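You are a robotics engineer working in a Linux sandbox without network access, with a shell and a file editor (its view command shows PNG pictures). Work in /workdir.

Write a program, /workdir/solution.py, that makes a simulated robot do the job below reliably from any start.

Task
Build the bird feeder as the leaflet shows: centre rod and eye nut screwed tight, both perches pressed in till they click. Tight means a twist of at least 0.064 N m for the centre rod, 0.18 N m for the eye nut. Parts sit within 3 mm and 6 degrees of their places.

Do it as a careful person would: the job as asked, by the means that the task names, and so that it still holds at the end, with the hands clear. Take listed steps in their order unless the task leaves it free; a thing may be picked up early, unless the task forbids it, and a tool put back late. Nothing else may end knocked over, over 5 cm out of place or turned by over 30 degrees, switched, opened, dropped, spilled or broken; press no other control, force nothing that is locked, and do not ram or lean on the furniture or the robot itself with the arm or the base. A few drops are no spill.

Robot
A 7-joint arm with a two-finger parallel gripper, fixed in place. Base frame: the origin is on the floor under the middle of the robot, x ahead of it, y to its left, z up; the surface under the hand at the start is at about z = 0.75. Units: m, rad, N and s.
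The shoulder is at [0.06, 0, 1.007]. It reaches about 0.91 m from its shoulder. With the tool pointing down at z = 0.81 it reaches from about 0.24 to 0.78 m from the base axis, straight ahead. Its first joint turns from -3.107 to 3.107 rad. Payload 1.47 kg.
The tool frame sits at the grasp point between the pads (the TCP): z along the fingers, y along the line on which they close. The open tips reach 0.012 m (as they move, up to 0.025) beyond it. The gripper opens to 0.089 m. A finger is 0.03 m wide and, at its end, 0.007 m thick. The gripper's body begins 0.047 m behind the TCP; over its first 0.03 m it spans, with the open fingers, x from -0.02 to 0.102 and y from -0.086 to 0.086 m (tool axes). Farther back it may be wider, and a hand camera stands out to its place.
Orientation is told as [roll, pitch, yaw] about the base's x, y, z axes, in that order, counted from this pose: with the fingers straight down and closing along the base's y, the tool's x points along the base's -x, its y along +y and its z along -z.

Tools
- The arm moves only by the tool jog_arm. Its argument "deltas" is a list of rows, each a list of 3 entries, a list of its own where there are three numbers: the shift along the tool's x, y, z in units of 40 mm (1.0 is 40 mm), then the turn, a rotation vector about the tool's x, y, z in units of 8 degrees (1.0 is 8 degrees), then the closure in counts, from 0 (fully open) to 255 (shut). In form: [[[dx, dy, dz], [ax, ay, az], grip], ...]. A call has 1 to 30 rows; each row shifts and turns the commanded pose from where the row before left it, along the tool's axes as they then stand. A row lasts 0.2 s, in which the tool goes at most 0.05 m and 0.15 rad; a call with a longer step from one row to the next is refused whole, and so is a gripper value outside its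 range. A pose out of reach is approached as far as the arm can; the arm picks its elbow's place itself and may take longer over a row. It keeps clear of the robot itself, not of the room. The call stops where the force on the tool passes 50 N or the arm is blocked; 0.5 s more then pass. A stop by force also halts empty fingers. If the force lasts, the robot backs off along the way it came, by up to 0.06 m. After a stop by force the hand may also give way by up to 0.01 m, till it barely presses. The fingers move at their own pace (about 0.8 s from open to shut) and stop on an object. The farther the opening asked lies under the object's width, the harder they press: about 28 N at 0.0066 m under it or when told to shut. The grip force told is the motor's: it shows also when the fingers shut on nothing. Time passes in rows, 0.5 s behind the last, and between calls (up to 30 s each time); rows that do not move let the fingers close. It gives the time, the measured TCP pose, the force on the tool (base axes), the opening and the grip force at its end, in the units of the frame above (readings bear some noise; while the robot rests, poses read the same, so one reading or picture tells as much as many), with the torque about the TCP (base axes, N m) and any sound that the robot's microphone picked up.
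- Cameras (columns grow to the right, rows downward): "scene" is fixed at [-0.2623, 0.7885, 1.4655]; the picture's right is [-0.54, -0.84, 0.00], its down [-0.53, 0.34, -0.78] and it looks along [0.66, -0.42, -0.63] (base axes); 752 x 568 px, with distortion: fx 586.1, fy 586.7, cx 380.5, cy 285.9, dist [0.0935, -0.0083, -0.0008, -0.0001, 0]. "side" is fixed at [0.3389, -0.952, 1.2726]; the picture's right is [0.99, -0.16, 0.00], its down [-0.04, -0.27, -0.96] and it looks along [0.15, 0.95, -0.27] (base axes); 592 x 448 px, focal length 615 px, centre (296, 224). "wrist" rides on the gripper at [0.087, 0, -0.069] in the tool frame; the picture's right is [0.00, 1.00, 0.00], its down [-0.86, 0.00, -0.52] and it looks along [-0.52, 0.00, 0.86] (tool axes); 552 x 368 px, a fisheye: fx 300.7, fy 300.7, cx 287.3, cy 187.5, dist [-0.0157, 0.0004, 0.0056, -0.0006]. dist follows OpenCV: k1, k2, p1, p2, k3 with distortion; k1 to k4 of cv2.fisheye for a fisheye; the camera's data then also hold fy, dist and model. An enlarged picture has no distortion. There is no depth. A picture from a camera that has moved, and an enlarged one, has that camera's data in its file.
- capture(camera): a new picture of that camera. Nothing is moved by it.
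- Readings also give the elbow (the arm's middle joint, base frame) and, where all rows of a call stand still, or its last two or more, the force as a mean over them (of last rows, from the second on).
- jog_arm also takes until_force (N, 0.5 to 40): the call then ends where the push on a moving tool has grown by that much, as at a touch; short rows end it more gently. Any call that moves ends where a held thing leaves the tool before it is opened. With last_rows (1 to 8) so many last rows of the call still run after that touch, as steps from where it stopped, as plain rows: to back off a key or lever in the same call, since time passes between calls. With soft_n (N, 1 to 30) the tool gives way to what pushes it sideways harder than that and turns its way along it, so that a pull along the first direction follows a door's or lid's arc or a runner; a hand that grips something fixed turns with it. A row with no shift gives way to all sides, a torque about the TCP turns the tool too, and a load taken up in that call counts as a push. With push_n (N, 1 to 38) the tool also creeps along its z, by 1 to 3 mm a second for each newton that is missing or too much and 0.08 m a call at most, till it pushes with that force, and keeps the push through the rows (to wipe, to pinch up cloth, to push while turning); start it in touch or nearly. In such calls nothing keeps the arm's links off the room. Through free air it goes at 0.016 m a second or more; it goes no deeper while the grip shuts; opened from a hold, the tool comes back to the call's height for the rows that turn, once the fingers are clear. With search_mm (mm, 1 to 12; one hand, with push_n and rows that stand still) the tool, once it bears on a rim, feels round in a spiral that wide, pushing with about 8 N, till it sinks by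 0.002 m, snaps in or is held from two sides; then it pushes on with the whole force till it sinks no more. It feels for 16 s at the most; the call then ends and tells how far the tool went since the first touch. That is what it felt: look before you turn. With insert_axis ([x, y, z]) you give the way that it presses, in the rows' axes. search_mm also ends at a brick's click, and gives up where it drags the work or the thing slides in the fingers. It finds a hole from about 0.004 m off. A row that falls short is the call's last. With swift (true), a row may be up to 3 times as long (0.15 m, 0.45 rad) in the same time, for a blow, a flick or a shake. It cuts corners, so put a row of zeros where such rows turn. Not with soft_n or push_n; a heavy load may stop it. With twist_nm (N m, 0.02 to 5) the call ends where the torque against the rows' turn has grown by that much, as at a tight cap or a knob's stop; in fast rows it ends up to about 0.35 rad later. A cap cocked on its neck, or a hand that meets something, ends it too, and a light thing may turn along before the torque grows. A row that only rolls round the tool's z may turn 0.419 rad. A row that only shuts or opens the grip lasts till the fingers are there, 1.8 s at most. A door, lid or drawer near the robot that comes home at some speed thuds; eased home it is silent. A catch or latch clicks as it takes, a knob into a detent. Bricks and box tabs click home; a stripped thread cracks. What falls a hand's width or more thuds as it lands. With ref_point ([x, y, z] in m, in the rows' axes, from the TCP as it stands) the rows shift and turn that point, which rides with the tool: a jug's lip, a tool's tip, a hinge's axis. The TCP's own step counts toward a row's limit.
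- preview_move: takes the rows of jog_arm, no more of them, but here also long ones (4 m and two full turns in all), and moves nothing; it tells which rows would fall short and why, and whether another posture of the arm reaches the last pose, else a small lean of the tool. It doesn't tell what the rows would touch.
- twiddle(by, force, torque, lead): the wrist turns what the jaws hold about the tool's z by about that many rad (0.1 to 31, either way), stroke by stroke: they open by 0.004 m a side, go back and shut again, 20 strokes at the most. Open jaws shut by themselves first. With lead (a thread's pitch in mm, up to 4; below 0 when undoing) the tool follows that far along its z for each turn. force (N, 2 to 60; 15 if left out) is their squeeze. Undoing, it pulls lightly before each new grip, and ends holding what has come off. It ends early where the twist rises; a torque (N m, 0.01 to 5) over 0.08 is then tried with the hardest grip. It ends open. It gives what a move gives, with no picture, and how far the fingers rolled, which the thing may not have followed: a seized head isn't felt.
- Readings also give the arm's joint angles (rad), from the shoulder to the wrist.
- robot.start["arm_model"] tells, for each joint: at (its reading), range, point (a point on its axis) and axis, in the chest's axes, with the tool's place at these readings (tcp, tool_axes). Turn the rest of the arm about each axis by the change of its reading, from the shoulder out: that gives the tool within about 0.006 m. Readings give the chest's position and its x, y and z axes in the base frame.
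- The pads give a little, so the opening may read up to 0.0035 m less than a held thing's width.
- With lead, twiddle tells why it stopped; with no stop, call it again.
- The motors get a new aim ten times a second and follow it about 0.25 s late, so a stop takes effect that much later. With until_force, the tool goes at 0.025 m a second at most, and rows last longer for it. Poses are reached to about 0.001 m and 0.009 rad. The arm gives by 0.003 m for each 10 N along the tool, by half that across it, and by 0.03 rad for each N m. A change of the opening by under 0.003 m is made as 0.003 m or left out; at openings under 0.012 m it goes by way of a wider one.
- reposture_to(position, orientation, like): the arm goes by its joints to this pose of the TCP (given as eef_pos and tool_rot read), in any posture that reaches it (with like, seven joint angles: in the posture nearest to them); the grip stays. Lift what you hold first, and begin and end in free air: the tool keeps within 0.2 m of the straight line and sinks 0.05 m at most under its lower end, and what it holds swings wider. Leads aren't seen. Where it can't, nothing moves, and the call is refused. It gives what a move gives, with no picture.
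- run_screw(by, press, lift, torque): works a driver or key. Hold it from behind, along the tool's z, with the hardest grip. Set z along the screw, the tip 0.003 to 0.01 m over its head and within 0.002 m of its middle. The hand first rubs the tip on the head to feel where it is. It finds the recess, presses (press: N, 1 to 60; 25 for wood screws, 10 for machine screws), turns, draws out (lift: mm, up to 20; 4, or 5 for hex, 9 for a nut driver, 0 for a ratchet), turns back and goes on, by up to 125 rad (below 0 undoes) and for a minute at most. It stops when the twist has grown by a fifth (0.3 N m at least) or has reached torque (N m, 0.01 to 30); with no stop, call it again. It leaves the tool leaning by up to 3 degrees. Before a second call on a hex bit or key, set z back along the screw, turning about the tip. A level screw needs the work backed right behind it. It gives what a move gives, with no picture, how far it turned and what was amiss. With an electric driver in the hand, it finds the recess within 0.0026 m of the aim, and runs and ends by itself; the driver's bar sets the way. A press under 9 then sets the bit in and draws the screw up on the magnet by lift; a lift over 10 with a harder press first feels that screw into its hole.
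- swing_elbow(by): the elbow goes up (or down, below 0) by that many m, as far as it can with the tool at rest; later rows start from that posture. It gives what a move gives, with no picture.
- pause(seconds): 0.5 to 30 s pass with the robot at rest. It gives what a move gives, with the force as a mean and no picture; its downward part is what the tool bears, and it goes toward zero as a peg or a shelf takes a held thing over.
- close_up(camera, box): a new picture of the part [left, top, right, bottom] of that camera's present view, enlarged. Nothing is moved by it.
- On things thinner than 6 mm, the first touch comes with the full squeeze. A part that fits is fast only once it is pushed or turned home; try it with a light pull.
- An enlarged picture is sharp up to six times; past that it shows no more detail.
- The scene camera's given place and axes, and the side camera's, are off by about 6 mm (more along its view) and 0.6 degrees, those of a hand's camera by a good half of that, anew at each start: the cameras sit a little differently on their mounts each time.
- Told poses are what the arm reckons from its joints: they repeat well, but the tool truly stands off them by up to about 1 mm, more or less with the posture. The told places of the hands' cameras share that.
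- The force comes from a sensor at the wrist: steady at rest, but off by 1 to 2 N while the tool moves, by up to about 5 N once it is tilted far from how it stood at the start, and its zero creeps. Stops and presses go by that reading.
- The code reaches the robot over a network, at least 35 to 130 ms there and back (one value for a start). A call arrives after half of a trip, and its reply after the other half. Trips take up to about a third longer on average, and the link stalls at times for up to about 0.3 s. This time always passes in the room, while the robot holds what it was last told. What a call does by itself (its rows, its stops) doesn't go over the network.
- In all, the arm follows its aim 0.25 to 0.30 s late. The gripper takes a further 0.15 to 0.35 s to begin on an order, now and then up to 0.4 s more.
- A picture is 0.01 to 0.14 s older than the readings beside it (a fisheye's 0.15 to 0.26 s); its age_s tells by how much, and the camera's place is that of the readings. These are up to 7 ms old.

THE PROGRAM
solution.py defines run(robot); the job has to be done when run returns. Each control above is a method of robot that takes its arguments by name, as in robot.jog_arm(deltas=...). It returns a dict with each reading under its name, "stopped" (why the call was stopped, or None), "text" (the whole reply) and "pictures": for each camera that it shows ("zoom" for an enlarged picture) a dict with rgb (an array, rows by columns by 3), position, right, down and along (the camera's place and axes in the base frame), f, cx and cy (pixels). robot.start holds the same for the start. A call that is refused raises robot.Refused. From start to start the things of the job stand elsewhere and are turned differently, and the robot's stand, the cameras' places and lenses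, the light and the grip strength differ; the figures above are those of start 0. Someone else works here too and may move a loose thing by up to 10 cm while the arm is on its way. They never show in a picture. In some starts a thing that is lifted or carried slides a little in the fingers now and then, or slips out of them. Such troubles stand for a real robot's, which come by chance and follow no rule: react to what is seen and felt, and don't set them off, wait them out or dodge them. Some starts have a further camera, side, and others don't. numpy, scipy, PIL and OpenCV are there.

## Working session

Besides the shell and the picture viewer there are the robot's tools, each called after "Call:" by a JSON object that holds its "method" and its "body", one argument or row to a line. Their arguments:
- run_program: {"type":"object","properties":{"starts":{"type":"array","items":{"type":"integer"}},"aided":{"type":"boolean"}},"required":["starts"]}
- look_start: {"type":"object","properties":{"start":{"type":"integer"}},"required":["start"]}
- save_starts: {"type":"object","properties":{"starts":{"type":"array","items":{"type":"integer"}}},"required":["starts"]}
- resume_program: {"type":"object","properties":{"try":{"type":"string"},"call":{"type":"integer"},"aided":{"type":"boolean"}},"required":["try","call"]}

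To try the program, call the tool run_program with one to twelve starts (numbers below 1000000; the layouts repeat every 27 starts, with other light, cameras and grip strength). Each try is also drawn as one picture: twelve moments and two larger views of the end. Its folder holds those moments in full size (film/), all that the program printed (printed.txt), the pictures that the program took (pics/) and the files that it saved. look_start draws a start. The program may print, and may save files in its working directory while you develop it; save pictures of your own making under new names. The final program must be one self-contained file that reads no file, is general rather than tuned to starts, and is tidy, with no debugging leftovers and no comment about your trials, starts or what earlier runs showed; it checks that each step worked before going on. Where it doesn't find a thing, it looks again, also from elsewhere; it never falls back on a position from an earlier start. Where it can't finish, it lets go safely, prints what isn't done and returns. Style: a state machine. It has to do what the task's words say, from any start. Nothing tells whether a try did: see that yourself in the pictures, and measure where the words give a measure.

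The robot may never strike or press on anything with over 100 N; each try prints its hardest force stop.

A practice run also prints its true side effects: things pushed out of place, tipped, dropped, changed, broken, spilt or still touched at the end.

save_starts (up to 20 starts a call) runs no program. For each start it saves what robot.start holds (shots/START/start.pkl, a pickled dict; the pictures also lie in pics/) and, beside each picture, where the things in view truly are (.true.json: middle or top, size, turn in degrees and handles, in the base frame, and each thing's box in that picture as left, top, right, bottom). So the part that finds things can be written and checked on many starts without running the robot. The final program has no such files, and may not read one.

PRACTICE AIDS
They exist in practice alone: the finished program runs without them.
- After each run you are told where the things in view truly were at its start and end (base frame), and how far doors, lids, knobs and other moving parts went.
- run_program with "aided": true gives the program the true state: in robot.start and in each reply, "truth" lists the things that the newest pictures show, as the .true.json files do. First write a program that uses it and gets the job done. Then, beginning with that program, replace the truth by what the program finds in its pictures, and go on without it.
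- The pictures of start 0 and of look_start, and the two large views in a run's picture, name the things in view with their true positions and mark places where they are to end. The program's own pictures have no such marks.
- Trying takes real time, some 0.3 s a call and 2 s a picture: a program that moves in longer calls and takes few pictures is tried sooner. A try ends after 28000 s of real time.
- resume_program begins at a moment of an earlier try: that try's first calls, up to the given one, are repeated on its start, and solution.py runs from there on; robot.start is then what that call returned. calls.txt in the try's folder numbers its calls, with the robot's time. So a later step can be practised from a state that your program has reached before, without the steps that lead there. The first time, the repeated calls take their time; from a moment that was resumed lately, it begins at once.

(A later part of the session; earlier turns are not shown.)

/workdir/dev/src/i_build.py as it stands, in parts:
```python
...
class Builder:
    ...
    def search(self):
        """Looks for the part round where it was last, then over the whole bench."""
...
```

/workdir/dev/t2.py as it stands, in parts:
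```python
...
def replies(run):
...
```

Call:
{"method": "run_program", "body": {
  "starts": [5416,5417,5422],
  "aided": true
}}

```text
start 5416: the program ran to its end; ended at 837 s after 453 calls; force stops 0; side effects: none; picture: runs/045_start5416/film.png
truly, at the start (base frame, m): seed wedge middle [0.075, 0.522, 0.78], turned 154.0 degrees; gable wall middle [0.159, 0.619, 0.82], turned -45.0 degrees; clear pane middle [0.253, 0.656, 0.796], turned -45.0 degrees; trough board middle [0.52, 0.081, 0.78], turned -45.0 degrees; seed cup middle [0.334, 0.272, 0.778], turned 108.0 degrees; gable wall middle [0.216, 0.562, 0.82], turned 135.0 degrees; clear pane middle [0.281, 0.684, 0.796], turned -45.0 degrees; trough board middle [0.548, 0.11, 0.78], turned -45.0 degrees; seed cup middle [0.421, 0.141, 0.778], turned -69.0 degrees; feeder roof middle [0.719, 0.218, 0.79], turned 43.0 degrees; centre rod middle [0.205, 0.438, 0.835], turned -45.0 degrees; perch middle [0.59, 0.138, 0.775], turned -45.0 degrees; perch middle [0.616, 0.163, 0.775], turned -45.0 degrees; eye nut middle [0.398, 0.603, 0.769], turned 25.0 degrees; feeder floor middle [0.403, 0.389, 0.778], turned -45.0 degrees; feeder project board middle [0.4, 0.385, 0.764], turned -45.0 degrees
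truly, at the end (base frame, m): seed wedge middle [0.402, 0.39, 0.786], turned -45.0 degrees; gable wall middle [0.363, 0.429, 0.822], turned -45.0 degrees; clear pane middle [0.294, 0.543, 0.769], turned -45.0 degrees; trough board middle [0.52, 0.081, 0.78], turned -45.0 degrees; seed cup middle [0.334, 0.272, 0.778], turned 108.0 degrees; gable wall middle [0.442, 0.35, 0.822], turned 135.0 degrees; clear pane middle [0.281, 0.684, 0.796], turned -45.0 degrees; trough board middle [0.548, 0.11, 0.78], turned -45.0 degrees; seed cup middle [0.421, 0.141, 0.778], turned -69.0 degrees; feeder roof middle [0.721, 0.218, 0.79], turned 43.0 degrees; centre rod middle [0.403, 0.39, 0.842], turned -44.0 degrees; perch middle [0.59, 0.138, 0.775], turned -45.0 degrees; perch middle [0.616, 0.163, 0.775], turned -45.0 degrees; eye nut middle [0.398, 0.603, 0.769], turned 25.0 degrees; feeder floor middle [0.403, 0.39, 0.778], turned -45.0 degrees; feeder project board middle [0.4, 0.385, 0.764], turned -45.0 degrees
Centre rod: tight at 0.14 N m.
First pane: it is not where it was.
First pane: it has moved.

start 5417: the program ran to its end; ended at 1654 s after 1051 calls; force stops 0; side effects: none; picture: runs/045_start5417/film.png
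truly, at the start (base frame, m): seed wedge middle [0.319, 0.337, 0.78], turned 103.0 degrees; gable wall middle [0.45, 0.325, 0.82], turned -90.0 degrees; clear pane middle [0.543, 0.285, 0.796], turned -90.0 degrees; trough board middle [0.325, -0.31, 0.78], turned -90.0 degrees; seed cup middle [0.296, -0.2, 0.778], turned -40.0 degrees; gable wall middle [0.45, 0.245, 0.82], turned 90.0 degrees; clear pane middle [0.583, 0.285, 0.796], turned -90.0 degrees; trough board middle [0.365, -0.31, 0.78], turned -90.0 degrees; seed cup middle [0.604, 0.045, 0.778], turned 40.0 degrees; feeder roof middle [0.597, -0.333, 0.79], turned -171.0 degrees; centre rod middle [0.355, 0.165, 0.835], turned -90.0 degrees; perch middle [0.415, -0.32, 0.775], turned -90.0 degrees; perch middle [0.451, -0.32, 0.775], turned -90.0 degrees; eye nut middle [0.568, 0.384, 0.769], turned 12.0 degrees; feeder floor middle [0.46, -0.01, 0.778], turned -90.0 degrees; feeder project board middle [0.455, -0.01, 0.764], turned -90.0 degrees
truly, at the end (base frame, m): seed wedge middle [0.459, -0.009, 0.786], turned 90.0 degrees; gable wall middle [0.46, 0.048, 0.822], turned -90.0 degrees; clear pane middle [0.494, -0.01, 0.824], turned -90.0 degrees; trough board middle [0.4, -0.009, 0.782], turned -90.0 degrees; seed cup middle [0.459, 0.085, 0.784], turned -135.0 degrees; gable wall middle [0.46, -0.065, 0.822], turned 90.0 degrees; clear pane middle [0.426, -0.009, 0.824], turned -90.0 degrees; trough board middle [0.518, -0.009, 0.782], turned -90.0 degrees; seed cup middle [0.46, -0.102, 0.784], turned 43.0 degrees; feeder roof middle [0.46, -0.01, 0.873], turned -90.0 degrees; centre rod middle [0.459, -0.009, 0.842], turned -91.0 degrees; perch middle [0.375, -0.009, 0.793], turned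 -90.0 degrees; perch middle [0.543, -0.009, 0.793], turned -90.0 degrees; eye nut middle [0.571, 0.382, 0.769], turned 12.0 degrees; feeder project board middle [0.455, -0.01, 0.764], turned -90.0 degrees; feeder floor middle [0.459, -0.009, 0.778], turned -90.0 degrees
Centre rod: tight at 0.13 N m.
First perch: it has clicked.
Second perch: it has clicked.
Eye nut: the arm does not reach its aim.
Eye nut: the arm does not reach its aim.
Eye nut: the arm does not reach its aim.
Eye nut: the arm does not reach its aim.
Eye nut: the arm does not reach its aim.
Eye nut: the arm does not reach its aim.
Eye nut: the arm does not reach its aim.
Eye nut: the arm does not reach its aim.
Eye nut: the arm does not reach its aim.
Eye nut: the arm does not reach its aim.
Eye nut: the arm does not reach its aim.
Eye nut: the arm does not reach its aim.
Eye nut: the arm does not reach its aim.
Eye nut: the arm does not reach its aim.
Eye nut: the arm does not reach its aim.
Eye nut: the arm does not reach its aim.
Eye nut: the arm does not reach its aim.
Eye nut: the arm does not reach its aim.
Eye nut: the arm does not reach its aim.
Eye nut: the arm does not reach its aim.
Eye nut: the arm does not reach its aim.
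Eye nut: the arm does not reach its aim.
Eye nut: given up.
Not done: eye nut.

start 5422: the program ran to its end; ended at 755 s after 435 calls; force stops 0; side effects: bf pane1 is still touched; picture: runs/045_start5422/film.png
truly, at the start (base frame, m): seed wedge middle [0.032, 0.452, 0.78], turned 132.0 degrees; gable wall middle [0.159, 0.548, 0.82], turned -45.0 degrees; clear pane middle [0.253, 0.585, 0.796], turned -45.0 degrees; trough board middle [0.52, 0.011, 0.78], turned -45.0 degrees; seed cup middle [0.576, 0.366, 0.778], turned -121.0 degrees; gable wall middle [0.216, 0.491, 0.82], turned 135.0 degrees; clear pane middle [0.281, 0.614, 0.796], turned -45.0 degrees; trough board middle [0.548, 0.039, 0.78], turned -45.0 degrees; seed cup middle [0.503, -0.07, 0.766], turned -44.0 degrees; feeder roof middle [0.721, 0.214, 0.79], turned 43.0 degrees; centre rod middle [0.205, 0.368, 0.835], turned -45.0 degrees; perch middle [0.59, 0.067, 0.775], turned -45.0 degrees; perch middle [0.616, 0.093, 0.775], turned -45.0 degrees; eye nut middle [0.126, 0.335, 0.761], turned -169.0 degrees; feeder floor middle [0.403, 0.318, 0.778], turned -45.0 degrees; feeder project board middle [0.4, 0.315, 0.764], turned -45.0 degrees
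truly, at the end (base frame, m): seed wedge middle [0.404, 0.318, 0.786], turned 135.0 degrees; gable wall middle [0.364, 0.357, 0.822], turned -45.0 degrees; clear pane middle [0.455, 0.368, 0.82], turned -135.0 degrees; trough board middle [0.52, 0.011, 0.78], turned -45.0 degrees; seed cup middle [0.576, 0.366, 0.778], turned -121.0 degrees; gable wall middle [0.443, 0.278, 0.822], turned 135.0 degrees; clear pane middle [0.281, 0.614, 0.796], turned -45.0 degrees; trough board middle [0.548, 0.039, 0.78], turned -45.0 degrees; seed cup middle [0.503, -0.07, 0.766], turned -44.0 degrees; feeder roof middle [0.721, 0.214, 0.79], turned 43.0 degrees; centre rod middle [0.404, 0.318, 0.842], turned -91.0 degrees; perch middle [0.59, 0.067, 0.775], turned -45.0 degrees; perch middle [0.616, 0.093, 0.775], turned -45.0 degrees; eye nut middle [0.125, 0.335, 0.76], turned -169.0 degrees; feeder floor middle [0.404, 0.318, 0.778], turned -45.0 degrees; feeder project board middle [0.399, 0.315, 0.764], turned -45.0 degrees
Centre rod: tight at 0.16 N m.
First pane: it slipped out of the fingers.
First pane: the arm does not get it down.
First pane: the arm does not reach its aim.
First pane: the arm does not reach its aim.
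```

```bash
cd /workdir/runs; grep -n "locate first pane" 045_start5416/trace.txt | head -2; awk '/choose second gable/{f=1} f' 045_start5416/trace.txt | cut -c1-230 | head -110
```

```text
113:    [280] t=474 locate first pane
123:    [304] t=508 locate first pane
    [280] t=474 choose second gable wall
    [280] t=474 locate first pane
    seen at 0.54 0.81 [  0.85  -0.67 -18.45   3.21   0.     0.64]
    moved [  1.47  -2.28 -18.51   3.21  -0.02   0.05] TRUE [-1.5  2.9 19. ] tilt 0/3
    [287] t=484 take first pane
    plan 0.70 True False 3 [28  0 40] [ 0.  0. -1.] 0.00 [0.   0.06 1.  ] [0. 0. 1.]
    hover 0.45 [ 0.88  1.32  0.03  0.02 -0.01  0.39]
    gap 2.70 [1.36 2.08 0.2 ] [ 0.68 -1.88 -1.94  0.44 -0.08 -0.13] None
    [296] t=500 lift first pane
    in hand 0.35 0.51 164.72 [0.22 0.03 0.05] [  1.38   0.   -10.44   0.     0.2    0.  ] TRUE [-0.9 -1.3 20.3] tilt 3/3
    NOTE put back
    [304] t=508 locate first pane
    seen at 0.35 0.35 [ 0.17 -2.08 -1.14 -1.7   0.28 -0.07]
    SETBACK it is not where it was
    [312] t=521 recover first pane
    [314] t=524 search first pane
    find first pane [226.72 628.59 778.3 ] 557.36 0.58 0.81
    [326] t=548 locate first pane
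    close [(462, 0.61, 0.63), (431, 0.62, 0.58), (185, 0.36, 0.43)]
    moved [-0.59  0.32 -0.19 -1.15  0.71  0.41] TRUE [-0.4  0.7  2.3] tilt 87/94
    [335] t=567 take first pane
    [335] t=567 shove first pane
    NOTE shove [ 87.88 -23.62  -0.11] [ 0.  0. -1.] [-360.     62.07   16.  ]
    shoved [ 0.3 -0.3  1.4] stopped in row 23: the force on the tool changed by as much as was asked; the commanded pose now lies on the row's line, as far along as the tool got
    [346] t=600 locate first pane
    close [(641, 0.78, 0.68), (456, 0.67, 0.56), (291, 0.5, 0.45)]
    moved [-36.51  -9.84  14.53  -0.53  33.01 175.65] TRUE [ 0.8  0.3 -0.4] tilt 65/115
    SETBACK it has moved
    [357] t=621 recover first pane
    [359] t=627 locate first pane
    close [(685, 0.83, 0.69), (680, 0.85, 0.67), (395, 0.61, 0.49)]
    moved [-0.12 -1.1  -0.09  0.04 -0.2   2.23] TRUE [0.6 0.8 0.6] tilt 65/115
    [369] t=644 take first pane
    [369] t=644 shove first pane
    NOTE shove [37.25 21.47 -0.12] [ 0.  0. -1.] [-319.44   -3.71   18.48]
    shoved [-0.3 -0.3  0.2] None
    [378] t=672 locate first pane
    close [(750, 0.83, 0.75), (280, 0.59, 0.39), (255, 0.52, 0.37)]
    moved [  2.28  -9.13  -7.46   0.48   8.3  179.24] TRUE [0.2 1.1 1. ] tilt 70/110
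    [388] t=689 take first pane
    [388] t=689 shove first pane
    NOTE shove [ 47.61 -27.53  -0.02] [-0.09  0.33 -0.94] [-243.27   56.57   17.06]
    shoved [-0.2  0.1  0.3] None
    [399] t=722 locate first pane
    close [(707, 0.79, 0.75), (462, 0.67, 0.57), (277, 0.4, 0.58)]
    moved [ -7.18  16.7   10.19   0.91 -46.48 172.73] TRUE [ 0.2  0.5 -0.5] tilt 100/80
    [412] t=746 take first pane
    [412] t=746 shove first pane
    NOTE shove [ -0.01 -19.     0.05] [ 0.  0. -1.] [-186.83   76.44    0.7 ]
    shoved [-0.3 -0.1  0.2] None
    [422] t=772 locate first pane
    close [(659, 0.74, 0.74), (496, 0.71, 0.58), (400, 0.7, 0.43)]
    moved [ 0.91 -1.5   1.07  2.78 -1.26  0.38] TRUE [0.4 0.6 1.2] tilt 98/82
    [431] t=791 take first pane
    [431] t=791 shove first pane
    NOTE shove [14.27 53.12 -0.16] [ 0.  0. -1.] [-196.55  -21.47    3.13]
    shoved [ 0.5 -0.7  2.2] stopped in row 10: the force on the tool changed by as much as was asked; the commanded pose now lies on the row's line, as far along as the tool got
    [443] t=818 locate first pane
    close [(694, 0.76, 0.76), (123, 0.32, 0.32), (120, 0.34, 0.3)]
    moved [ 3.79  0.03 -6.64 -3.48  1.92  0.12] TRUE [0.7 1.4 2.2] tilt 102/79
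    [453] t=836 take first pane
    [453] t=836 shove first pane
    end 836.40
```

```bash
cd /workdir/runs; awk '/locate eye nut/{f=1} f' 045_start5417/trace.txt | cut -c1-230 | head -50
```

```text
    [667] t=1036 locate eye nut
    close [(377, 1.25, 0.73), (370, 1.23, 0.67), (240, 1.13, 0.52)]
    moved [ -1.87  -1.81  -0.63   1.94  -3.75 140.67] TRUE [ 0.8  0.3 -0.9] tilt 102/101
    [676] t=1053 take eye nut
    plan 8.03 False False 32.80 [ 0.   0.  30.3] [ 0.    0.67 -0.74] 0.00 [-0.01 -0.98 -0.19] [0. 0. 1.]
    hover 0.77 [ 0.23 -1.11 -0.8   0.1   0.03 -0.33]
    gap 32.80 [-1.11  0.84 -1.79] [ 0.09 -0.18 -0.11 -0.06  0.19  0.18] None
    [683] t=1070 lift eye nut
    in hand 0.77 0.77 152.97 [ 0.01  0.   -0.38] [-0.    0.   -0.   -0.   -0.25  0.  ] TRUE [ 0.5  0.6 -0.8] tilt 102/101
    [688] t=1073 carry eye nut
    SETBACK the arm does not reach its aim
    [691] t=1083 recover eye nut
    [692] t=1084 measure eye nut
    in hand 0.86 0.86 159.08 [-0.01 -0.43 -0.5 ] [-0.   -0.   -0.   -0.    0.39  0.  ] TRUE [ 0.  -0.2  0.6] tilt 14/14
    NOTE mended False [240.  95.   0.]
    [696] t=1086 carry eye nut
    SETBACK the arm does not reach its aim
    [698] t=1088 recover eye nut
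    [699] t=1090 measure eye nut
    in hand 0.85 0.85 158.02 [-0.   -0.43 -0.43] [-0.  -0.  -0.  -0.   0.4  0. ] TRUE [-1.2 -0.3  0.4] tilt 14/14
    NOTE mended False [240.  95.   0.]
    [703] t=1091 carry eye nut
    SETBACK the arm does not reach its aim
    [705] t=1094 recover eye nut
    [706] t=1095 carry eye nut
    [711] t=1106 line_up eye nut
    in hand 0.76 0.76 152.26 [ 0.    0.01 -0.31] [-0.    0.   -0.   -0.   -0.15  0.  ] TRUE [ 0.8  0.2 -0.9] tilt 102/101
    [715] t=1108 set_down eye nut
    poke 0.01 [ 0.28 -0.16  0.04  0.04  0.07  0.14] [-0.7  1.2 -1.2] 32.80 stopped in row 19: t
    [719] t=1117 locate eye nut
    close [(333, 1.18, 0.69), (301, 1.26, 0.58), (295, 1.11, 0.59)]
    moved [ 0.53 -0.28  0.59  0.05 -0.25  3.79] TRUE [ 0.1  0.6 -1.1] tilt 102/101
    [726] t=1131 take eye nut
    plan 9.14 False False 32.80 [ 0.   0.  30.3] [ 0.    0.91 -0.42] 0.00 [ 0.   -0.98 -0.22] [0. 0. 1.]
    hover 0.61 [ 0.08  0.17  0.03  0.13 -0.12  1.45]
    gap 32.80 [-0.7   1.23 -1.3 ] [-0.21 -0.59 -0.07  0.33  0.18  0.29] None
    [734] t=1151 lift eye nut
    in hand 0.76 0.76 146.22 [ 0.01 -0.31 -0.42] [-0.    0.   -0.    0.   -0.02 -0.  ] TRUE [0.5 0.7 0.2] tilt 102/102
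    [739] t=1154 carry eye nut
    SETBACK the arm does not reach its aim
    [742] t=1163 recover eye nut
    [743] t=1164 measure eye nut
    in hand 0.75 0.75 124.34 [ 0.   -0.1  -0.31] [-0.    0.   -0.    0.    0.51 -0.  ] TRUE [-0.  -0.4 -0.2] tilt 11/12
    NOTE mended False [240.  95.   0.]
    [747] t=1166 carry eye nut
    SETBACK the arm does not reach its aim
    [749] t=1168 recover eye nut
    [750] t=1169 measure eye nut
    in hand 0.74 0.74 124.43 [ 0.   -0.01 -0.29] [-0.    0.   -0.   -0.    0.58 -0.  ] TRUE [-0.2  0.6 -0.1] tilt 10/11
    NOTE mended False [240.  95.   0.]
```

```bash
cd /workdir/dev; cat src/f_world.py src/h_plan.py
```

```text
# ----------------------------------------------------------------------------------------------
# The bench, and ways across it
# ----------------------------------------------------------------------------------------------
class Relief:
    """A map of how high things stand, which errs on the low side near their edges."""

    CELL, REACH = 3, np.array([600, 360])

    def __init__(self, board, things):
        self.board = board
        cells = np.stack(np.meshgrid(*[np.arange(-reach, reach, self.CELL) for reach in self.REACH], TABLE_TOP), -1)
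        shares = first_hit(things, apply(board, 1e5 * Z), apply(board, cells.reshape(-1, 3))).reshape(cells.shape[:2])
        self.map = cv2.erode(board[2, 3] + TABLE_TOP + (1 - shares) * 1e5, np.ones((3, 3), np.uint8))

    def heights(self, points):
        local = apply(inverse(self.board), points)[..., :2]
        cells = (np.clip(local + self.REACH, 0, 2 * self.REACH - self.CELL) / self.CELL + 0.5).astype(int)
        return self.map[cells[..., 1], cells[..., 0]]


class Bench:
    """What is known of the things before the robot."""

    HEIGHT = 762.0

    def __init__(self):
        self.board = self.leaflet = None
        self.drift = np.eye(4)
        self.parts = kit()

    def pose(self, part):
        return self.board @ part.pose

    def note(self, part, pose):
        part.pose = inverse(self.board) @ pose

    def follow_floor(self, pose):
        """Moves the board's frame along with the floor, which has some play, while all that is not on it stays."""
        back = inverse(pose) @ self.board
        self.board = pose
        self.drift, self.leaflet = back @ self.drift, None if self.leaflet is None else back @ self.leaflet
        for part in self.parts:
            part.rack = None if part.rack is None else back @ part.rack
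            if part.pose is not None and not part.near(part.pose, part.place):
                part.pose = back @ part.pose

    def things(self, *skipped):
        """Shapes with their poses in the base frame."""
        if self.board is None:
            return []
        things = [(shape, self.board if shape is FLOOR else self.board @ self.drift)
                  for shape in (BOARD, FLOOR, FITTINGS) if shape not in skipped]
        things += [(part.shape, self.pose(part)) for part in self.parts
                   if part.pose is not None and part not in skipped]
        return things + ([] if self.leaflet is None else [(LEAFLET, self.board @ self.leaflet)])

    @property
    def level(self):
        return self.HEIGHT if self.board is None else self.board[2, 3]

    def holds(self, points):
        """Whether points lie on the board or so near it that a part may be there."""
        local = apply(inverse(self.board), points)
        return (np.abs(local[..., 0]) < 560) & (np.abs(local[..., 1] - 45) < 295)

    def coloured(self, colour):
        """The shapes that have a colour."""
        shapes = [part.shape for part in self.parts if part.kind.colour == colour]
        return shapes + {"wood": [FLOOR], "grey": [FITTINGS], "blue": [FITTINGS]}.get(colour, [])

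    def ground(self, point):
        """The height of the surface under a point."""
        x, y, _ = apply(inverse(self.board), point)
        top = FLOOR_TOP if abs(x) < 120 and abs(y) < 95 else 0 if abs(x) < 410 and abs(y + 5) < 165 else TABLE_TOP
        return self.level + top

    def laid_flat(self, kind, pose):
        """A part's pose on the surface under it, in the resting pose that is nearest."""
        up = max(((pose @ twin)[:3, :3] @ rest[2, :3] for twin in kind.twins for rest in kind.rests), key=Z.dot)
        centre = apply(pose, kind.shape.centre)
        pose = about(centre, unit(np.cross(up, Z)) * angle_between(up, Z)) @ pose
        return raised(pose, self.ground(centre) - apply(pose, kind.shape.corners)[:, 2].min())

    def room(self, shape, pose, things, limit, table=True):
        """How far a shape stays from the things and the table, counted up to the limit."""
        if table:
            limit = min(limit, apply(pose, shape.corners)[:, 2].min() - self.level - TABLE_TOP)
        back = inverse(pose)
        for other, place in things:
            if limit <= 0:
                break
            limit = shape.room(other, back @ place, limit)
        return limit


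class Pilot:
    """Takes the hand, and what it holds, across the bench."""

    CLEARANCES = (65.0, 100.0, 175.0, 235.0)

    def __init__(self, arm, bench):
        self.arm, self.bench = arm, bench
        self.load, self.held = None, None

    def bodies(self):
        """The shapes that ride with the tool, with their poses in its frame."""
        bodies = [(hand_shape(round(self.arm.gap)), np.eye(4))]
        return bodies + ([] if self.load is None else [(self.load.shape, self.held)])

    def room(self, tool, limit=15.0):
        things = self.bench.things(self.load)
        for shape, pose in self.bodies():
            limit = self.bench.room(shape, tool @ pose, things, limit)
        return limit

    def is_free(self, way):
        """Whether a way keeps its distance from all things, but for straight above its ends."""
        poses = steps(way, 12.0, 0.12)
        gone = np.cumsum([0] + [np.linalg.norm((b - a)[:2, 3]) + 100 * apart(a, b)[1]
                                for a, b in itertools.pairwise(poses)])
        first, last = (min(self.room(pose), 4) - 1.5 for pose in (poses[0], poses[-1]))
        needs = np.minimum(12.0, np.minimum(first + 0.2 * gone, last + 0.2 * (gone[-1] - gone)))
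        return all(self.room(pose, need + 0.1) >= need for pose, need in zip(poses, needs) if need > 0)

    def overhead(self, pose, clearance):
        """A pose above this one with all that the arm carries so high over the board, if the arm reaches it."""
        lowest = min(apply(pose @ place, shape.corners)[:, 2].min() for shape, place in self.bodies())
        return self.arm.over(pose, self.bench.level + clearance - lowest)

    def ways(self, start, goal):
        if np.linalg.norm((goal - start)[:2, 3]) < 50 and apart(start, goal)[1] < 0.5:
            yield [goal]
        across = self.arm.route(start, goal)
        for clearance in self.CLEARANCES[self.load is None:]:
            yield [self.overhead(pose, clearance) for pose in [start, *across]] + [goal]
        middle = shift(np.append(400 * unit((start + goal)[:2, 3]), self.bench.level + 300))
        for turned in (start, goal):
            middle[:3, :3] = turned[:3, :3]
            if self.arm.kinematics.solve(middle) is not None:
                across = self.arm.route(start, middle) + self.arm.route(middle, goal)
                yield [self.overhead(pose, self.CLEARANCES[2]) for pose in [start, *across]] + [goal]

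    def can_stand(self, tool, room):
        return self.arm.kinematics.solve(tool) is not None and self.room(tool, room) >= room

    def open_to(self, gap):
        """Sets the opening of the empty fingers, higher up if they have no room for it here."""
        arm, things, height = self.arm, self.bench.things(), 0
        hands = [hand_shape(round(opening)) for opening in np.linspace(arm.gap, gap, 4)[1:]]
        while height < 120 and any(self.bench.room(hand, raised(arm.aim, height), things, 3) < 3 for hand in hands):
            height += 20
        if height:
            arm.rise(height)
        arm.set_gap(gap)

    def travel(self, goal):
        start = self.arm.aim
        for way in self.ways(start, goal):
            if self.is_free([start, *way]):
                if len(way) > 1 and self.room(way[-2], 20) >= 20:
                    self.arm.move(*way[:-1])
                    self.arm.untwist()
                    way = way[-1:]
                return self.arm.move(*way)
        raise Setback("there is no free way")


# ----------------------------------------------------------------------------------------------
# Choosing grips
# ----------------------------------------------------------------------------------------------
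Stance = collections.namedtuple("Stance", "cost pose opening")
Plan = collections.namedtuple("Plan", "cost grip take put settled final")


class Planner:
    """Chooses how to take a part and how to set it down, within reach and clear of all things."""

    STEEPEST = rad(68)
    HOVER = 48

    def __init__(self, arm, bench):
        self.arm, self.bench = arm, bench

    def leaning(self, tools):
        """What the hand's lean costs in these poses."""
        lean = np.arccos(np.clip(-tools[..., 2, 2], -1, 1))
        return np.where(lean < self.STEEPEST, (lean / rad(35)) ** 2 + 1.5 * np.maximum(-tools[..., 2, 0], 0), np.inf)

    def strain(self, tool, rise):
        """The cost of a pose for the arm: without bounds where it is out of reach."""
        low = self.arm.kinematics.solve(tool)
        high = None if low is None else self.arm.kinematics.solve(backed(tool, rise))
        if high is None or abs(high[6] - low[6]) > 1:
            return np.inf
        beyond = np.maximum([0.95 - high[3], abs(low[4]) - 0.8, 0.3 - low[5], abs(low[6]) - 2.5], 0)
        return beyond @ (2, 0.3, 2.5, 1)

    def stance(self, part, grip, pose, margins, rise, bound=np.inf):
        """The best of the equal poses of a part for this grip, with the opening for it, or None.

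        The open fingers keep one of the margins from the part, and the hand can draw back so far.
        """
        things, best = self.bench.things(part), None
        poses = pose @ np.array(part.kind.twins)
        costs = self.leaning(poses @ grip.pose)
        for cost, twin in zip(np.sort(costs), poses[np.argsort(costs)]):
            if cost >= bound - 0.02:
                break
            tool = twin @ grip.pose
            for margin in margins:
                opening = min(round(grip.width + 2 * margin), int(WIDE_OPEN))
                room = self.bench.room(hand_shape(round(grip.width)), tool, things, 8.0)
                for height in range(0, int(rise) + 1, 12):
                    if room >= 0.4:
                        room = self.bench.room(hand_shape(opening), backed(tool, height),
                                               things + [(part.shape, twin)] * (grip.spare and height > 0), room)
                total = cost + 1.5 / room - 1.5 / 8 + 4 / margin - 4 / margins[0] if room >= 0.4 else np.inf
                if total < bound:
                    total += self.strain(tool, rise)
                if total < bound:
                    best, bound = Stance(total, twin, opening), total
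                if room > 4:
                    break
        return best

    def take(self, part, grip, pose, bound=np.inf):
        return self.stance(part, grip._replace(pose=grip.skew @ grip.pose), pose, (8, 5, 3), self.HOVER, bound)

    @staticmethod
    def price(part, grip):
        """The cost of a grip, with more for each like it that has failed."""
        return grip.cost + 3 * sum(np.dot(apart(grip.pose, pose), (1, 40)) < 12 for pose in part.fumbled)

    @staticmethod
    def finishes(part, grip):
        """Whether a grip is fit for putting the part in."""
        return not grip.spare and not (part.twist and grip.pose[2, 2] > -0.999)

    def direct(self, part, pose):
        """The best plan that takes a part from this pose to its place in one grip, or None."""
        best = None
        goal = self.bench.board @ raised(part.place, part.release)
        for grip in sorted(part.kind.plain_grips, key=lambda grip: grip.cost):
            price = self.price(part, grip)
            bound = (np.inf if best is None else best.cost) - price
            take = self.finishes(part, grip) and self.take(part, grip, pose, bound)
            put = take and self.stance(part, grip, goal, (2,), part.rim + 20, bound - take.cost)
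            if put:
                best = Plan(price + take.cost + put.cost, grip, take, put, goal, True)
        return best

    def touch(self, part, touches):
        """The tool's pose for the best of some touches, with the shut fingers, on a part that is in its place."""
        choices = [(grip.cost + stance.cost, stance.pose @ grip.pose) for grip in touches
                   if (stance := self.stance(part, grip, self.bench.board @ part.place, (0.5,), 36))]
        if not choices:
            raise Setback("it is out of reach")
        return min(choices, key=lambda choice: choice[0])[1]

    def handiness(self, point, room):
        """How good a place with so much room round it is for working there, and for a part to fall on."""
        brink = max(TABLE_EDGE + 220 - apply(inverse(self.bench.board), point)[1], 0)
        return room - abs(np.linalg.norm(point[:2]) - 470) / 5 - brink / 2.5

    def spots(self, part):
        """Free places on the board, well apart, within easy reach and not tried again and again, the best first."""
        things = self.bench.things(part, BOARD)
        rated = []
        for x, y in itertools.product(range(-360, 361, 20), range(-125, 116, 20)):
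            point = apply(self.bench.board, (x, y, 0))
            probes = point + np.outer((5, 60, 120), Z)
            room = min(shape.distance(apply(inverse(pose), probes), 90.0) for shape, pose in things)
            if room > 30:
                visits = sum(np.linalg.norm((point - other)[:2]) < 70 for other in part.visited)
                rated.append((self.handiness(point, room) - 40 * max(visits - 1, 0), point))
        spots = []
        for _, point in sorted(rated, key=lambda item: -item[0]):
            if len(spots) < 5 and all(np.linalg.norm(point - other) > 80 for other in spots):
                spots.append(point)
        return spots

    def stops(self, part, awry=False):
        """Where a part can wait for another grip: for each way of resting, a list of stops for each spot.

        A part that lies awry may also be let go just as it lies, on the board or a little above it.
        """
        kind, bench, spots = part.kind, self.bench, self.spots(part)

        def free(stops, *ground):
            things = bench.things(part, *ground)
            return [stop for stop in stops if bench.room(kind.shape, stop.settled, things, 3) >= 3]

        def at(spot, rest):
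            poses = [shift(spot - apply(pose, kind.shape.centre) * (1, 1, 0)) @ pose
                     for pose in kind.headings(rest, 12)]
            return free([Stop(pose, bench.laid_flat(kind, pose)) for pose in poses], BOARD)

        lowest = apply(part.pose, kind.shape.corners)[:, 2].min()
        rests = kind.steady_rests + [raised(part.pose, height - lowest) for height in (0, 8) if awry]
        ways = [[at(spot, rest) for spot in spots] for rest in rests]
        ways += [[free([Stop(*bench.board @ np.array(nook))], BOARD, FLOOR, FITTINGS)] for nook in kind.nooks]
        return [[stops for stops in way if stops] for way in ways if any(way)]

    def ease(self, kind, pose, relief=None):
        """For each grip, a lower bound of its cost at this pose; without bounds where the hand would dig in."""
        tools = (pose @ np.array(kind.twins))[:, None] @ np.array([grip.pose for grip in kind.grips])
        costs, widths = self.leaning(tools), np.array([round(grip.width) for grip in kind.grips])
        for width in set(widths.tolist()):
            chosen = np.isfinite(costs) & (widths == width)
            corners = np.concatenate([hand_shape(width).corners, hand_shape(width + 6).solids[0].corners,
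                                      hand_shape(width + 6).solids[1].corners])
            points = corners @ tools[chosen][:, :3, :3].transpose(0, 2, 1) + tools[chosen][:, None, :3, 3]
            ground = self.bench.ground(pose[:3, 3]) if relief is None else relief.heights(points)
            costs[chosen] += np.where((points[..., 2] - ground).min(1) < 0.3, np.inf, 0)
        return costs.min(0)

    def plan(self, part):
        """The first move of the shortest series that brings a part to its place, or None.

        A part that is seen very nearly flat on the ground may also be taken as lying just so.
        """
        pose = self.bench.pose(part)
        flat = self.bench.laid_flat(part.kind, pose)
        poses = [pose] + [flat] * int(np.abs(apply(flat - pose, part.shape.corners)).max() < 2.5)
        plans = itertools.chain((self.direct(part, pose) for pose in poses),
                                (Detour(self, part, self.stops(part, awry)).plan(poses) for awry in (False, True)))
        return next(filter(None, plans), None)

    def mended(self, part, plan, held):
        """The plan for a part that has slid in the fingers: as before if that still works, else to the easiest stop."""
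        grip = plan.grip._replace(pose=inverse(held))
        put = self.stance(part, grip, plan.put.pose, (2,), 36)
        if put:
            return plan._replace(put=put, settled=plan.settled @ inverse(plan.put.pose) @ put.pose)
        bound = np.inf
        for stop in joined(joined(self.stops(part))):
            put = self.stance(part, grip, stop.put, (4, 2), 36, bound)
            if put:
                bound = put.cost
                plan = plan._replace(put=put, settled=stop.settled @ inverse(stop.put) @ put.pose, final=False)
        return plan

    def behind(self, part, direction):
        """A pose of the shut fingers, as low as can be, from which they can push a part in a direction; or None."""
        bench, hand, thing = self.bench, hand_shape(0), (part.shape, self.bench.pose(part))
        centre, corners = apply(thing[1], part.shape.centre), apply(thing[1], part.shape.corners)
        for height, lean, side in itertools.product(np.arange(corners[:, 2].min() + 1, corners[:, 2].max(), 4),
                                                    rad([0, 20, -20]), SIDES):
            tool = frame((*centre[:2], height + 7 * abs(lean)), side * direction, pointing(heading(direction), lean))
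            tools = [shift(-back * direction) @ tool @ shift(-tip_depth(0) * Z)
                     for back in np.arange(part.shape.radius + 20, 0, -3)]
            touch = next((k for k, tool in enumerate(tools) if bench.room(hand, tool, [thing], 1, False) < -0.5), 0)
            tool = tools[touch - 3]
            if touch > 2 and self.strain(tool, 30) < 3 and all(
                    bench.room(hand, raised(tool, rise), bench.things(), 0.5) >= 0.5 for rise in (0, 12, 30)):
                return tool
        return None

    def shove(self, part):
        """Where to put the shut fingers beside a part, and the shift with which they push it to a freer place."""
        bench, shape, pose = self.bench, part.shape, self.bench.pose(part)
        centre, things = apply(pose, shape.centre), bench.things(part)
        start, rated = bench.room(shape, raised(pose, 1.5), things, 1.0), []
        for direction in ring((0, 0, 0), 1, count=24):
            tool = self.behind(part, direction)
            for way in np.outer(range(12, 121 * (tool is not None), 12), direction):
                ground, way_in = bench.ground(centre + way), way @ bench.board[:3, 1]
                inland = apply(shift(way_in * Y) @ part.pose, shape.corners)[:, 1].min() - TABLE_EDGE
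                if (way_in < -1 and inland < 50
                        or bench.room(shape, shift(way + 1.5 * Z) @ pose, things, 1.0) < start - 1
                        or bench.room(hand_shape(0), shift(way + 7 * direction) @ tool, things, 0.4) < 0.4
                        or ground < min(bench.level, bench.ground(centre))):
                    break
                flat = bench.laid_flat(part.kind, shift(way) @ pose)
                under = [BOARD] * int(ground >= bench.level) + [FLOOR] * int(ground > bench.level)
                room = bench.room(shape, flat, bench.things(part, *under), 30.0, table=False)
                rating = self.handiness(centre + way, 4 * room) - abs(np.linalg.norm(way) - 40) / 8
                visits = sum(np.linalg.norm(centre + way - other) < 30 for other in [centre, *part.visited])
                rated.append((rating - 40 * visits + 3 * CHANCE.normal(), flat, tool, way + 7 * direction))
        if not rated:
            raise Setback("the fingers can't get at it")
        rated.sort(key=lambda item: -item[0])
        relief = Relief(bench.board, things)
        return next((item for item in rated[:80] if self.offers_grip(part, item[1], relief)), rated[0])[2:]

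    def offers_grip(self, part, pose, relief):
        """Whether one of the easiest grips can be had on a part in this pose."""
        costs = self.ease(part.kind, pose, relief)
        return any(self.take(part, part.kind.grips[index], pose)
                   for index in np.argsort(costs)[:min(40, np.isfinite(costs).sum())])


class Detour:
    """Finds how to bring a part to its place by way of stops, at each of which it gets a new grip.

    The outlooks have, for each way of resting and each grip, a lower bound of the cost of setting the part down so
    and finishing from there: the first in one more move, the second in two, and so on.
    """

    MOST_STOPS = 4
    EFFORT = 12000

    def __init__(self, planner, part, ways):
        self.planner, self.part, self.ways = planner, part, ways
        self.prices = np.array([planner.price(part, grip) for grip in part.kind.grips])
        self.relief = Relief(planner.bench.board, planner.bench.things(part))
        self.settings, self.outlets, self.outlooks, self.effort = {}, {}, [], 0
        puts, takes = (np.array([planner.ease(part.kind, way[0][0][k]) for way in self.ways]) for k in (0, 1))
        onward = np.where([planner.finishes(part, grip) for grip in part.kind.grips],
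                          planner.ease(part.kind, planner.bench.board @ raised(part.place, part.release)), np.inf)
        while self.ways and len(self.outlooks) < self.MOST_STOPS:
            self.outlooks.append(puts + (takes + onward + self.prices).min(1, keepdims=True))
            onward = self.outlooks[-1].min(0)

    def plan(self, poses):
        """The best first move, from one of these poses, of a series with as few stops as can be; or None."""
        for later, pose in itertools.product(range(len(self.outlooks)), poses):
            self.effort = 0
            plans = list(itertools.islice(self.moves(pose, later), 6))
            if plans:
                return min(plans, key=lambda plan: plan.cost)
        return None

    def moves(self, pose, later):
        """The moves from a pose to a stop after which so many later stops are enough."""
        part, planner = self.part, self.planner
        costs = self.prices + self.outlooks[later].min(0)
        costs += planner.ease(part.kind, pose, self.relief)
        for index in np.argsort(costs)[:min(150, np.isfinite(costs).sum())]:
            grip = part.kind.grips[index]
            self.effort += 1
            take = self.effort < self.EFFORT and planner.take(part, grip, pose)
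            if take and (index, later) not in self.settings:
                self.settings[index, later] = self.setting(index, later)
            if take and self.settings[index, later]:
                cost, put, settled = self.settings[index, later]
                yield Plan(self.prices[index] + take.cost + cost, grip, take, put, settled, False)

    def setting(self, index, later):
        """How to set the part down in a grip so that it can go on: the cost, the stance and the pose it settles in."""
        grip, costs = self.part.kind.grips[index], self.outlooks[later][:, index]
        for way in np.argsort(costs)[:np.isfinite(costs).sum()]:
            for stops in self.ways[way]:
                self.effort += len(stops)
                puts = [(put, stop) for stop in stops
                        if (put := self.planner.stance(self.part, grip, stop.put, (4, 2), 36))]
                for put, stop in sorted(puts, key=lambda pair: pair[0].cost):
                    if self.goes_on(stop, later):
                        cost = put.cost + costs[way] - self.planner.leaning(put.pose @ grip.pose)
                        return cost, put, stop.settled @ inverse(stop.put) @ put.pose
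        self.outlooks[later][:, index] = np.inf
        return None

    def goes_on(self, stop, later):
        """Whether the part can be brought from a stop to its place with so many later stops."""
        if (id(stop), later) not in self.outlets:
            self.outlets[id(stop), later] = (next(self.moves(stop.settled, later - 1), None) if later
                                             else self.planner.direct(self.part, stop.settled))
        return self.outlets[id(stop), later] is not None
```

```bash
cd /workdir/dev; python3 - <<'EOF'
import re
for run,a,b in (('045_start5417',688,705),('045_start5417',739,742),('045_start5422',395,435)):
    print(run)
    for l in open(f'/workdir/runs/{run}/replies.txt'):
        n=int(l.split()[0])
        if a<=n<=b and 'close_up' not in l[:20]:
            g=lambda k:(re.search(k+r': (\[.*?\]|[^|]*)',l) or [0,''])[1].strip()
            print(n,l.split(' clock')[0].split(' ',1)[1][:26],g('eef_pos'),g('tool_rot'),g('joint angles'),'|'.join(l.split(' | ')[12:])[:150].strip())
EOF
awk '/locate first pane/{f=1} f' ../runs/045_start5422/trace.txt | cut -c1-200 | tail -42; ls ../runs/045_start5416/show_02[89]*
```

```text
045_start5417
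689 jog_arm {} 30 [0.5584, -0.1613, 0.9009] [-0.532, -0.618, 2.372] [-2.922, -1.241, 1.614, 1.461, 1.557, 2.304, -0.166] 
690 jog_arm {} 9 [0.5573, -0.2079, 0.9003] [-0.332, -0.7, 2.065] [-3.061, -1.309, 1.566, 1.321, 1.625, 2.353, 0.084] chest axes: [[1.0, 0.0, 0.0], [0.0, 1.0, 0.0], [0.0, 0.0, 1.0]]
691 jog_arm {} 3 [0.5573, -0.2075, 0.9003] [-0.332, -0.7, 2.065] [-3.06, -1.332, 1.538, 1.325, 1.656, 2.374, 0.086] chest axes: [[1.0, 0.0, 0.0], [0.0, 1.0, 0.0], [0.0, 0.0, 1.0]]
692 jog_arm {} 1 [0.5565, -0.2073, 0.9054] [-0.332, -0.7, 2.067] [-3.061, -1.302, 1.56, 1.321, 1.623, 2.36, 0.086] 
693 jog_arm {} 2 [0.5565, -0.2074, 0.9056] [-0.332, -0.7, 2.067] [-3.061, -1.302, 1.559, 1.321, 1.623, 2.36, 0.086] chest axes: [[1.0, 0.0, 0.0], [0.0, 1.0, 0.0], [0.0, 0.0, 1.0]]
697 jog_arm {} 4 [0.5566, -0.2075, 0.9046] [-0.319, -0.7, 2.058] [-3.061, -1.33, 1.527, 1.318, 1.653, 2.382, 0.093] chest axes: [[1.0, 0.0, 0.0], [0.0, 1.0, 0.0], [0.0, 0.0, 1.0]]
698 jog_arm {} 3 [0.5565, -0.2073, 0.9043] [-0.319, -0.702, 2.049] [-3.056, -1.297, 1.567, 1.325, 1.613, 2.351, 0.096] chest axes: [[1.0, 0.0, 0.0], [0.0, 1.0, 0.0], [0.0, 0.0, 1.0]]
699 jog_arm {} 1 [0.5565, -0.2075, 0.9087] [-0.319, -0.7, 2.049] [-3.058, -1.292, 1.564, 1.321, 1.611, 2.354, 0.099] 
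700 jog_arm {} 2 [0.5565, -0.2074, 0.9086] [-0.319, -0.7, 2.049] [-3.058, -1.292, 1.564, 1.321, 1.611, 2.354, 0.099] chest axes: [[1.0, 0.0, 0.0], [0.0, 1.0, 0.0], [0.0, 0.0, 1.0]]
704 jog_arm {} 4 [0.5565, -0.2074, 0.9086] [-0.319, -0.7, 2.049] [-3.058, -1.292, 1.564, 1.321, 1.611, 2.354, 0.099] chest axes: [[1.0, 0.0, 0.0], [0.0, 1.0, 0.0], [0.0, 0.0, 1.0]]
705 jog_arm {} 3 [0.556, -0.2085, 0.9086] [-0.319, -0.7, 2.049] [-3.061, -1.292, 1.564, 1.319, 1.609, 2.354, 0.098] chest axes: [[1.0, 0.0, 0.0], [0.0, 1.0, 0.0], [0.0, 0.0, 1.0]]
045_start5417
740 jog_arm {} 30 [0.5433, -0.1865, 0.8947] [-0.642, 0.913, -2.739] [-2.946, -1.306, 1.616, 1.773, 1.881, 2.414, -2.053] 
741 jog_arm {} 4 [0.541, -0.2249, 0.8928] [-0.417, 1.047, -2.51] [-3.058, -1.482, 1.524, 1.726, 2.145, 2.562, -2.142] chest axes: [[1.0, -0.0001, 0.0], [0.0001, 1.0, 0.0], [0.0, 0.0, 1.0]]
742 jog_arm {} 2 [0.5411, -0.2248, 0.8925] [-0.421, 1.049, -2.511] [-3.06, -1.482, 1.525, 1.723, 2.145, 2.562, -2.142] chest axes: [[1.0, 0.0, 0.0], [0.0, 1.0, 0.0], [0.0, 0.0, 1.0]]
045_start5422
395 jog_arm {} 20 [0.5475, 0.2045, 0.885] [0.004, 1.051, -2.625] [1.267, 0.712, -1.136, 2.56, -0.567, -1.103, 0.761] 
396 reposture_to {'position':  [0.5485, 0.204, 0.8848] [-0.009, 1.045, -2.636] [0.852, 0.415, -0.641, 2.606, -0.433, -0.942, 0.356] 
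397 reposture_to {'position':  [0.5481, 0.2036, 0.8847] [-0.007, 1.047, -2.634] [0.386, 0.339, -0.124, 2.628, -0.304, -0.887, 0.11] 
398 jog_arm {} 2 [0.5482, 0.2043, 0.835] [-0.007, 1.047, -2.634] [0.391, 0.536, -0.113, 2.578, -0.26, -1.031, 0.079] 
399 jog_arm {} 2 [0.548, 0.2041, 0.8353] [-0.007, 1.046, -2.634] [0.391, 0.534, -0.113, 2.58, -0.258, -1.03, 0.079] chest axes: [[1.0, 0.0, 0.0], [0.0, 1.0, 0.0], [0.0, 0.0, 1.0]]
401 jog_arm {'until_force': 5} [0.5483, 0.2043, 0.7857] [0.008, 1.045, -2.62] [0.391, 0.73, -0.099, 2.501, -0.22, -1.145, 0.047] 
402 jog_arm {} 1 [0.5483, 0.2048, 0.7858] [0.007, 1.049, -2.618] [0.391, 0.731, -0.098, 2.501, -0.223, -1.148, 0.047] chest axes: [[1.0, 0.0, 0.0001], [0.0, 1.0, 0.0], [-0.0001, 0.0, 1.0]]
403 jog_arm {} 5 [0.5481, 0.2036, 0.8099] [0.007, 1.047, -2.62] [0.387, 0.635, -0.103, 2.543, -0.239, -1.093, 0.054] 
404 jog_arm {} 2 [0.5481, 0.2036, 0.8098] [0.007, 1.047, -2.62] [0.387, 0.635, -0.103, 2.543, -0.239, -1.094, 0.054] chest axes: [[1.0, 0.0, 0.0], [0.0, 1.0, 0.0], [0.0, 0.0, 1.0]]
407 jog_arm {} 30 [0.4638, 0.3766, 0.8501] [0.003, -0.628, -2.361] [0.583, 1.143, 0.501, 0.679, -0.389, 2.016, 0.126] 
408 jog_arm {} 1 [0.464, 0.3767, 0.852] [0.003, -0.626, -2.363] [0.585, 1.141, 0.501, 0.674, -0.389, 2.019, 0.124] 
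409 jog_arm {'until_force': 5} [0.4638, 0.3766, 0.8315] [0.003, -0.626, -2.363] [0.571, 1.145, 0.499, 0.733, -0.387, 1.965, 0.133] 
410 jog_arm {} 2 [0.464, 0.3769, 0.8325] [0.003, -0.626, -2.363] [0.571, 1.145, 0.499, 0.73, -0.387, 1.965, 0.133] chest axes: [[1.0, 0.0, 0.0], [0.0, 1.0, 0.0], [0.0, 0.0, 1.0]]
414 jog_arm {} 1 [0.464, 0.3769, 0.8324] [0.003, -0.626, -2.363] [0.571, 1.145, 0.499, 0.73, -0.387, 1.965, 0.133] chest axes: [[1.0, 0.0, 0.0], [0.0, 1.0, 0.0], [0.0, 0.0, 1.0]]
415 jog_arm {'until_force': 2. [0.4632, 0.3771, 0.812] [-0.084, -0.619, -2.316] [0.529, 1.155, 0.518, 0.78, -0.356, 1.906, 0.106] stopped in row 17: the force on the tool changed by as much as was asked; the commanded pose now lies on the row's line, as far along as the tool got
416 jog_arm {'until_force': 2. [0.4634, 0.3759, 0.8105] [0.003, -0.62, -2.361] [0.553, 1.14, 0.496, 0.805, -0.386, 1.894, 0.14] stopped in row 6: the force on the tool changed by as much as was asked; the commanded pose now lies on the row's line, as far along as the tool got
417 jog_arm {} 1 [0.4634, 0.3759, 0.8105] [0.003, -0.62, -2.361] [0.553, 1.14, 0.496, 0.805, -0.386, 1.894, 0.14] chest axes: [[1.0, 0.0, 0.0], [0.0, 1.0, 0.0], [0.0, 0.0, 1.0]]
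418 jog_arm {} 5 [0.4628, 0.3768, 0.8406] [0.003, -0.62, -2.361] [0.569, 1.117, 0.492, 0.754, -0.375, 1.962, 0.133] 
419 jog_arm {} 27 [0.4439, 0.3686, 0.9889] [-0.002, 0.373, 3.124] [0.257, 0.035, 0.611, 2.03, -0.4, 0.878, 1.108] 
420 reposture_to {'position':  [0.4451, 0.3689, 0.9884] [-0.002, 0.372, 3.126] [0.546, 0.033, 0.316, 2.03, -0.387, 0.873, 1.096] 
421 jog_arm {} 1 [0.4449, 0.3676, 0.9882] [0.004, 0.365, 3.119] [0.545, 0.037, 0.318, 2.023, -0.38, 0.887, 1.098] 
422 jog_arm {} 2 [0.4444, 0.3677, 0.9883] [0.002, 0.365, 3.119] [0.545, 0.035, 0.318, 2.023, -0.38, 0.887, 1.098] chest axes: [[1.0, 0.0, 0.0], [0.0, 1.0, 0.0], [0.0, 0.0, 1.0]]
424 jog_arm {} 15 [0.4675, 0.437, 0.9728] [-0.002, -0.126, -1.765] [0.527, 0.593, 0.478, 1.246, -0.312, 1.48, -0.382] 
425 reposture_to {'position':  [0.468, 0.4379, 0.9736] [0.002, -0.121, -1.764] [0.826, 0.545, 0.028, 1.258, -0.077, 1.442, -0.511] 
426 jog_arm {} 1 [0.4685, 0.4366, 0.9737] [0.002, -0.121, -1.766] [0.824, 0.543, 0.03, 1.262, -0.079, 1.44, -0.513] 
427 jog_arm {} 2 [0.4685, 0.4367, 0.9737] [0.002, -0.121, -1.766] [0.824, 0.545, 0.03, 1.262, -0.079, 1.44, -0.511] chest axes: [[1.0, 0.0, 0.0], [0.0, 1.0, 0.0], [0.0, 0.0, 1.0]]
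429 jog_arm {} 1 [0.4685, 0.4367, 0.9737] [0.002, -0.121, -1.766] [0.824, 0.545, 0.03, 1.262, -0.079, 1.44, -0.511] chest axes: [[1.0, 0.0, 0.0], [0.0, 1.0, 0.0], [0.0, 0.0, 1.0]]
430 jog_arm {} 14 [0.4987, 0.3493, 0.968] [-0.422, 0.899, -1.122] [0.119, 0.768, 0.382, 1.189, 0.559, 1.74, -1.808] 
431 jog_arm {} 3 [0.4992, 0.3491, 0.8802] [-0.424, 0.897, -1.126] [0.15, 0.855, 0.33, 1.272, 0.548, 1.609, -1.923] 
432 jog_arm {} 2 [0.4989, 0.3488, 0.8799] [-0.424, 0.895, -1.126] [0.15, 0.852, 0.33, 1.278, 0.546, 1.607, -1.925] chest axes: [[1.0, 0.0, 0.0], [0.0, 1.0, 0.0], [0.0, 0.0, 1.0]]
434 jog_arm {'until_force': 5} [0.4902, 0.3404, 0.8344] [-0.424, 0.895, -1.126] [0.141, 0.88, 0.323, 1.36, 0.536, 1.524, -1.993] 
435 jog_arm {} 1 [0.4899, 0.3402, 0.8348] [-0.44, 0.899, -1.136] [0.141, 0.887, 0.323, 1.349, 0.536, 1.536, -1.986] chest axes: [[1.0, 0.0, 0.0001], [0.0, 1.0, 0.0001], [-0.0001, -0.0001, 1.0]]
    poke 14.69 [-0.57 -5.05 16.49  0.35  3.43 -0.24] [-0.2  1.4  0.1] 60.00 stopped in row 7: th
    poke 14.85 [ 0.23 -4.44 16.39  0.48  2.95 -0.24] [ 0.1  1.5 -0.3] 60.00 
    SETBACK the arm does not get it down
    [360] t=627 recover first pane
    SETBACK the arm does not reach its aim
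    [362] t=629 recover first pane
    [363] t=630 measure first pane
    in hand 0.87 0.87 159.43 [-0.01 -0.01 -0.25 -0.14 -0.44 -0.44 -0.44 -0.38] [0.   0.   0.   0.   0.25 0.  ] TRUE [ 0.3 -0.5 -1.7] tilt 92/92
    NOTE mended False [-30.37  64.53  59.28]
    [365] t=630 carry first pane
    SETBACK the arm does not reach its aim
    [367] t=633 recover first pane
    [368] t=634 carry first pane
    [374] t=648 line_up first pane
    in hand 0.90 0.90 177.99 [ 0.    0.   -0.66 -0.23 -0.52 -0.68 -0.62 -0.73] [-0.    0.    0.   -0.    0.32  0.  ] TRUE [ 0.4  0.9 -1.1] tilt 90/90
    [377] t=649 set_down first pane
    poke 0.43 [ 0.51  0.08  0.37 -0.34 -0.04 -0.29] [-0.1  1.7  0.2] 60.00 stopped in row 18: t
    [381] t=657 locate first pane
    close [(1376, 1.16, 0.9), (1309, 1.1, 0.9), (1251, 1.16, 0.9)]
    moved [  0.79   0.12  60.65 180.    -0.04   0.9 ] TRUE [-0.4 -0.3 -0.7] tilt 90/90
    [393] t=678 take first pane
    plan 26.58 False True 60 [18.   1.1 30. ] [ 0.87 -0.5   0.  ] 0.00 [-0.  1. -0.] [-0.99 -0.1   0.  ]
    hover 0.96 [-0.42 -0.36 -0.05 -0.11  0.02  0.06]
    gap 60.00 [-0.37  2.93  1.52] [-0.91 -0.65  1.19  0.05  0.13 -0.34] None
    [402] t=700 lift first pane
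    in hand 0.91 0.91 168.00 [-0.   -0.   -0.67 -0.31 -0.64 -0.64 -0.66 -0.74] [-0.    0.   -0.    0.    0.03  0.  ] TRUE [ 0.1 -0.1 -0.9] tilt 90/90
    [406] t=703 carry first pane
    [409] t=713 line_up first pane
    floor 0.94 200.82 [ 0.32 -0.24  0.08  0.01 -0.01 -0.04]
    in hand 0.85 0.85 171.41 [-0.   -0.   -0.25 -0.13 -0.4  -0.42 -0.45 -0.38] [-0.    0.    0.    0.   -0.12  0.  ] TRUE [ 0.6 -0.6  0.3] tilt 90/90
    [413] t=714 set_down first pane
    poke 1.81 [-0.09  0.01  3.88  0.29  3.95 -0.21] [0.  1.6 0.8] 60.00 stopped in row 17: t
    righted 0.33 [ 0.15 -0.87  0.27  0.33 -0.11  0.12] [0.2 1.7 0.2] 60.00 stopped in row 6: th
    [418] t=725 locate first pane
    seen at 0.80 0.89 [ 0.04 -1.69  0.05 -0.03 -0.01 -1.79]
    moved [ 0.39  1.8   0.53 -0.08 -0.02 -0.01] TRUE [ 0.2 -1.9  0.2] tilt 90/90
    [428] t=742 take first pane
    plan 4.98 True False 3 [14  0 45] [-0.59  0.   -0.81] 0.00 [0.97 0.26 0.  ] [0. 0. 1.]
    hover 0.82 [ 1.39  0.59 -0.06  0.29 -0.28  0.06]
    gap 3.20 [-0.64  0.13  0.6 ] [ 0.73 -0.82 -0.36  0.41  0.23  0.21] None
    [435] t=755 lift first pane
    end 755.40
../runs/045_start5416/show_0280_022.jpg
../runs/045_start5416/show_0280_023.jpg
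../runs/045_start5416/show_0280_024.jpg
../runs/045_start5416/show_0287_025.jpg
../runs/045_start5416/show_0287_026.jpg
../runs/045_start5416/show_0294_027.jpg
```

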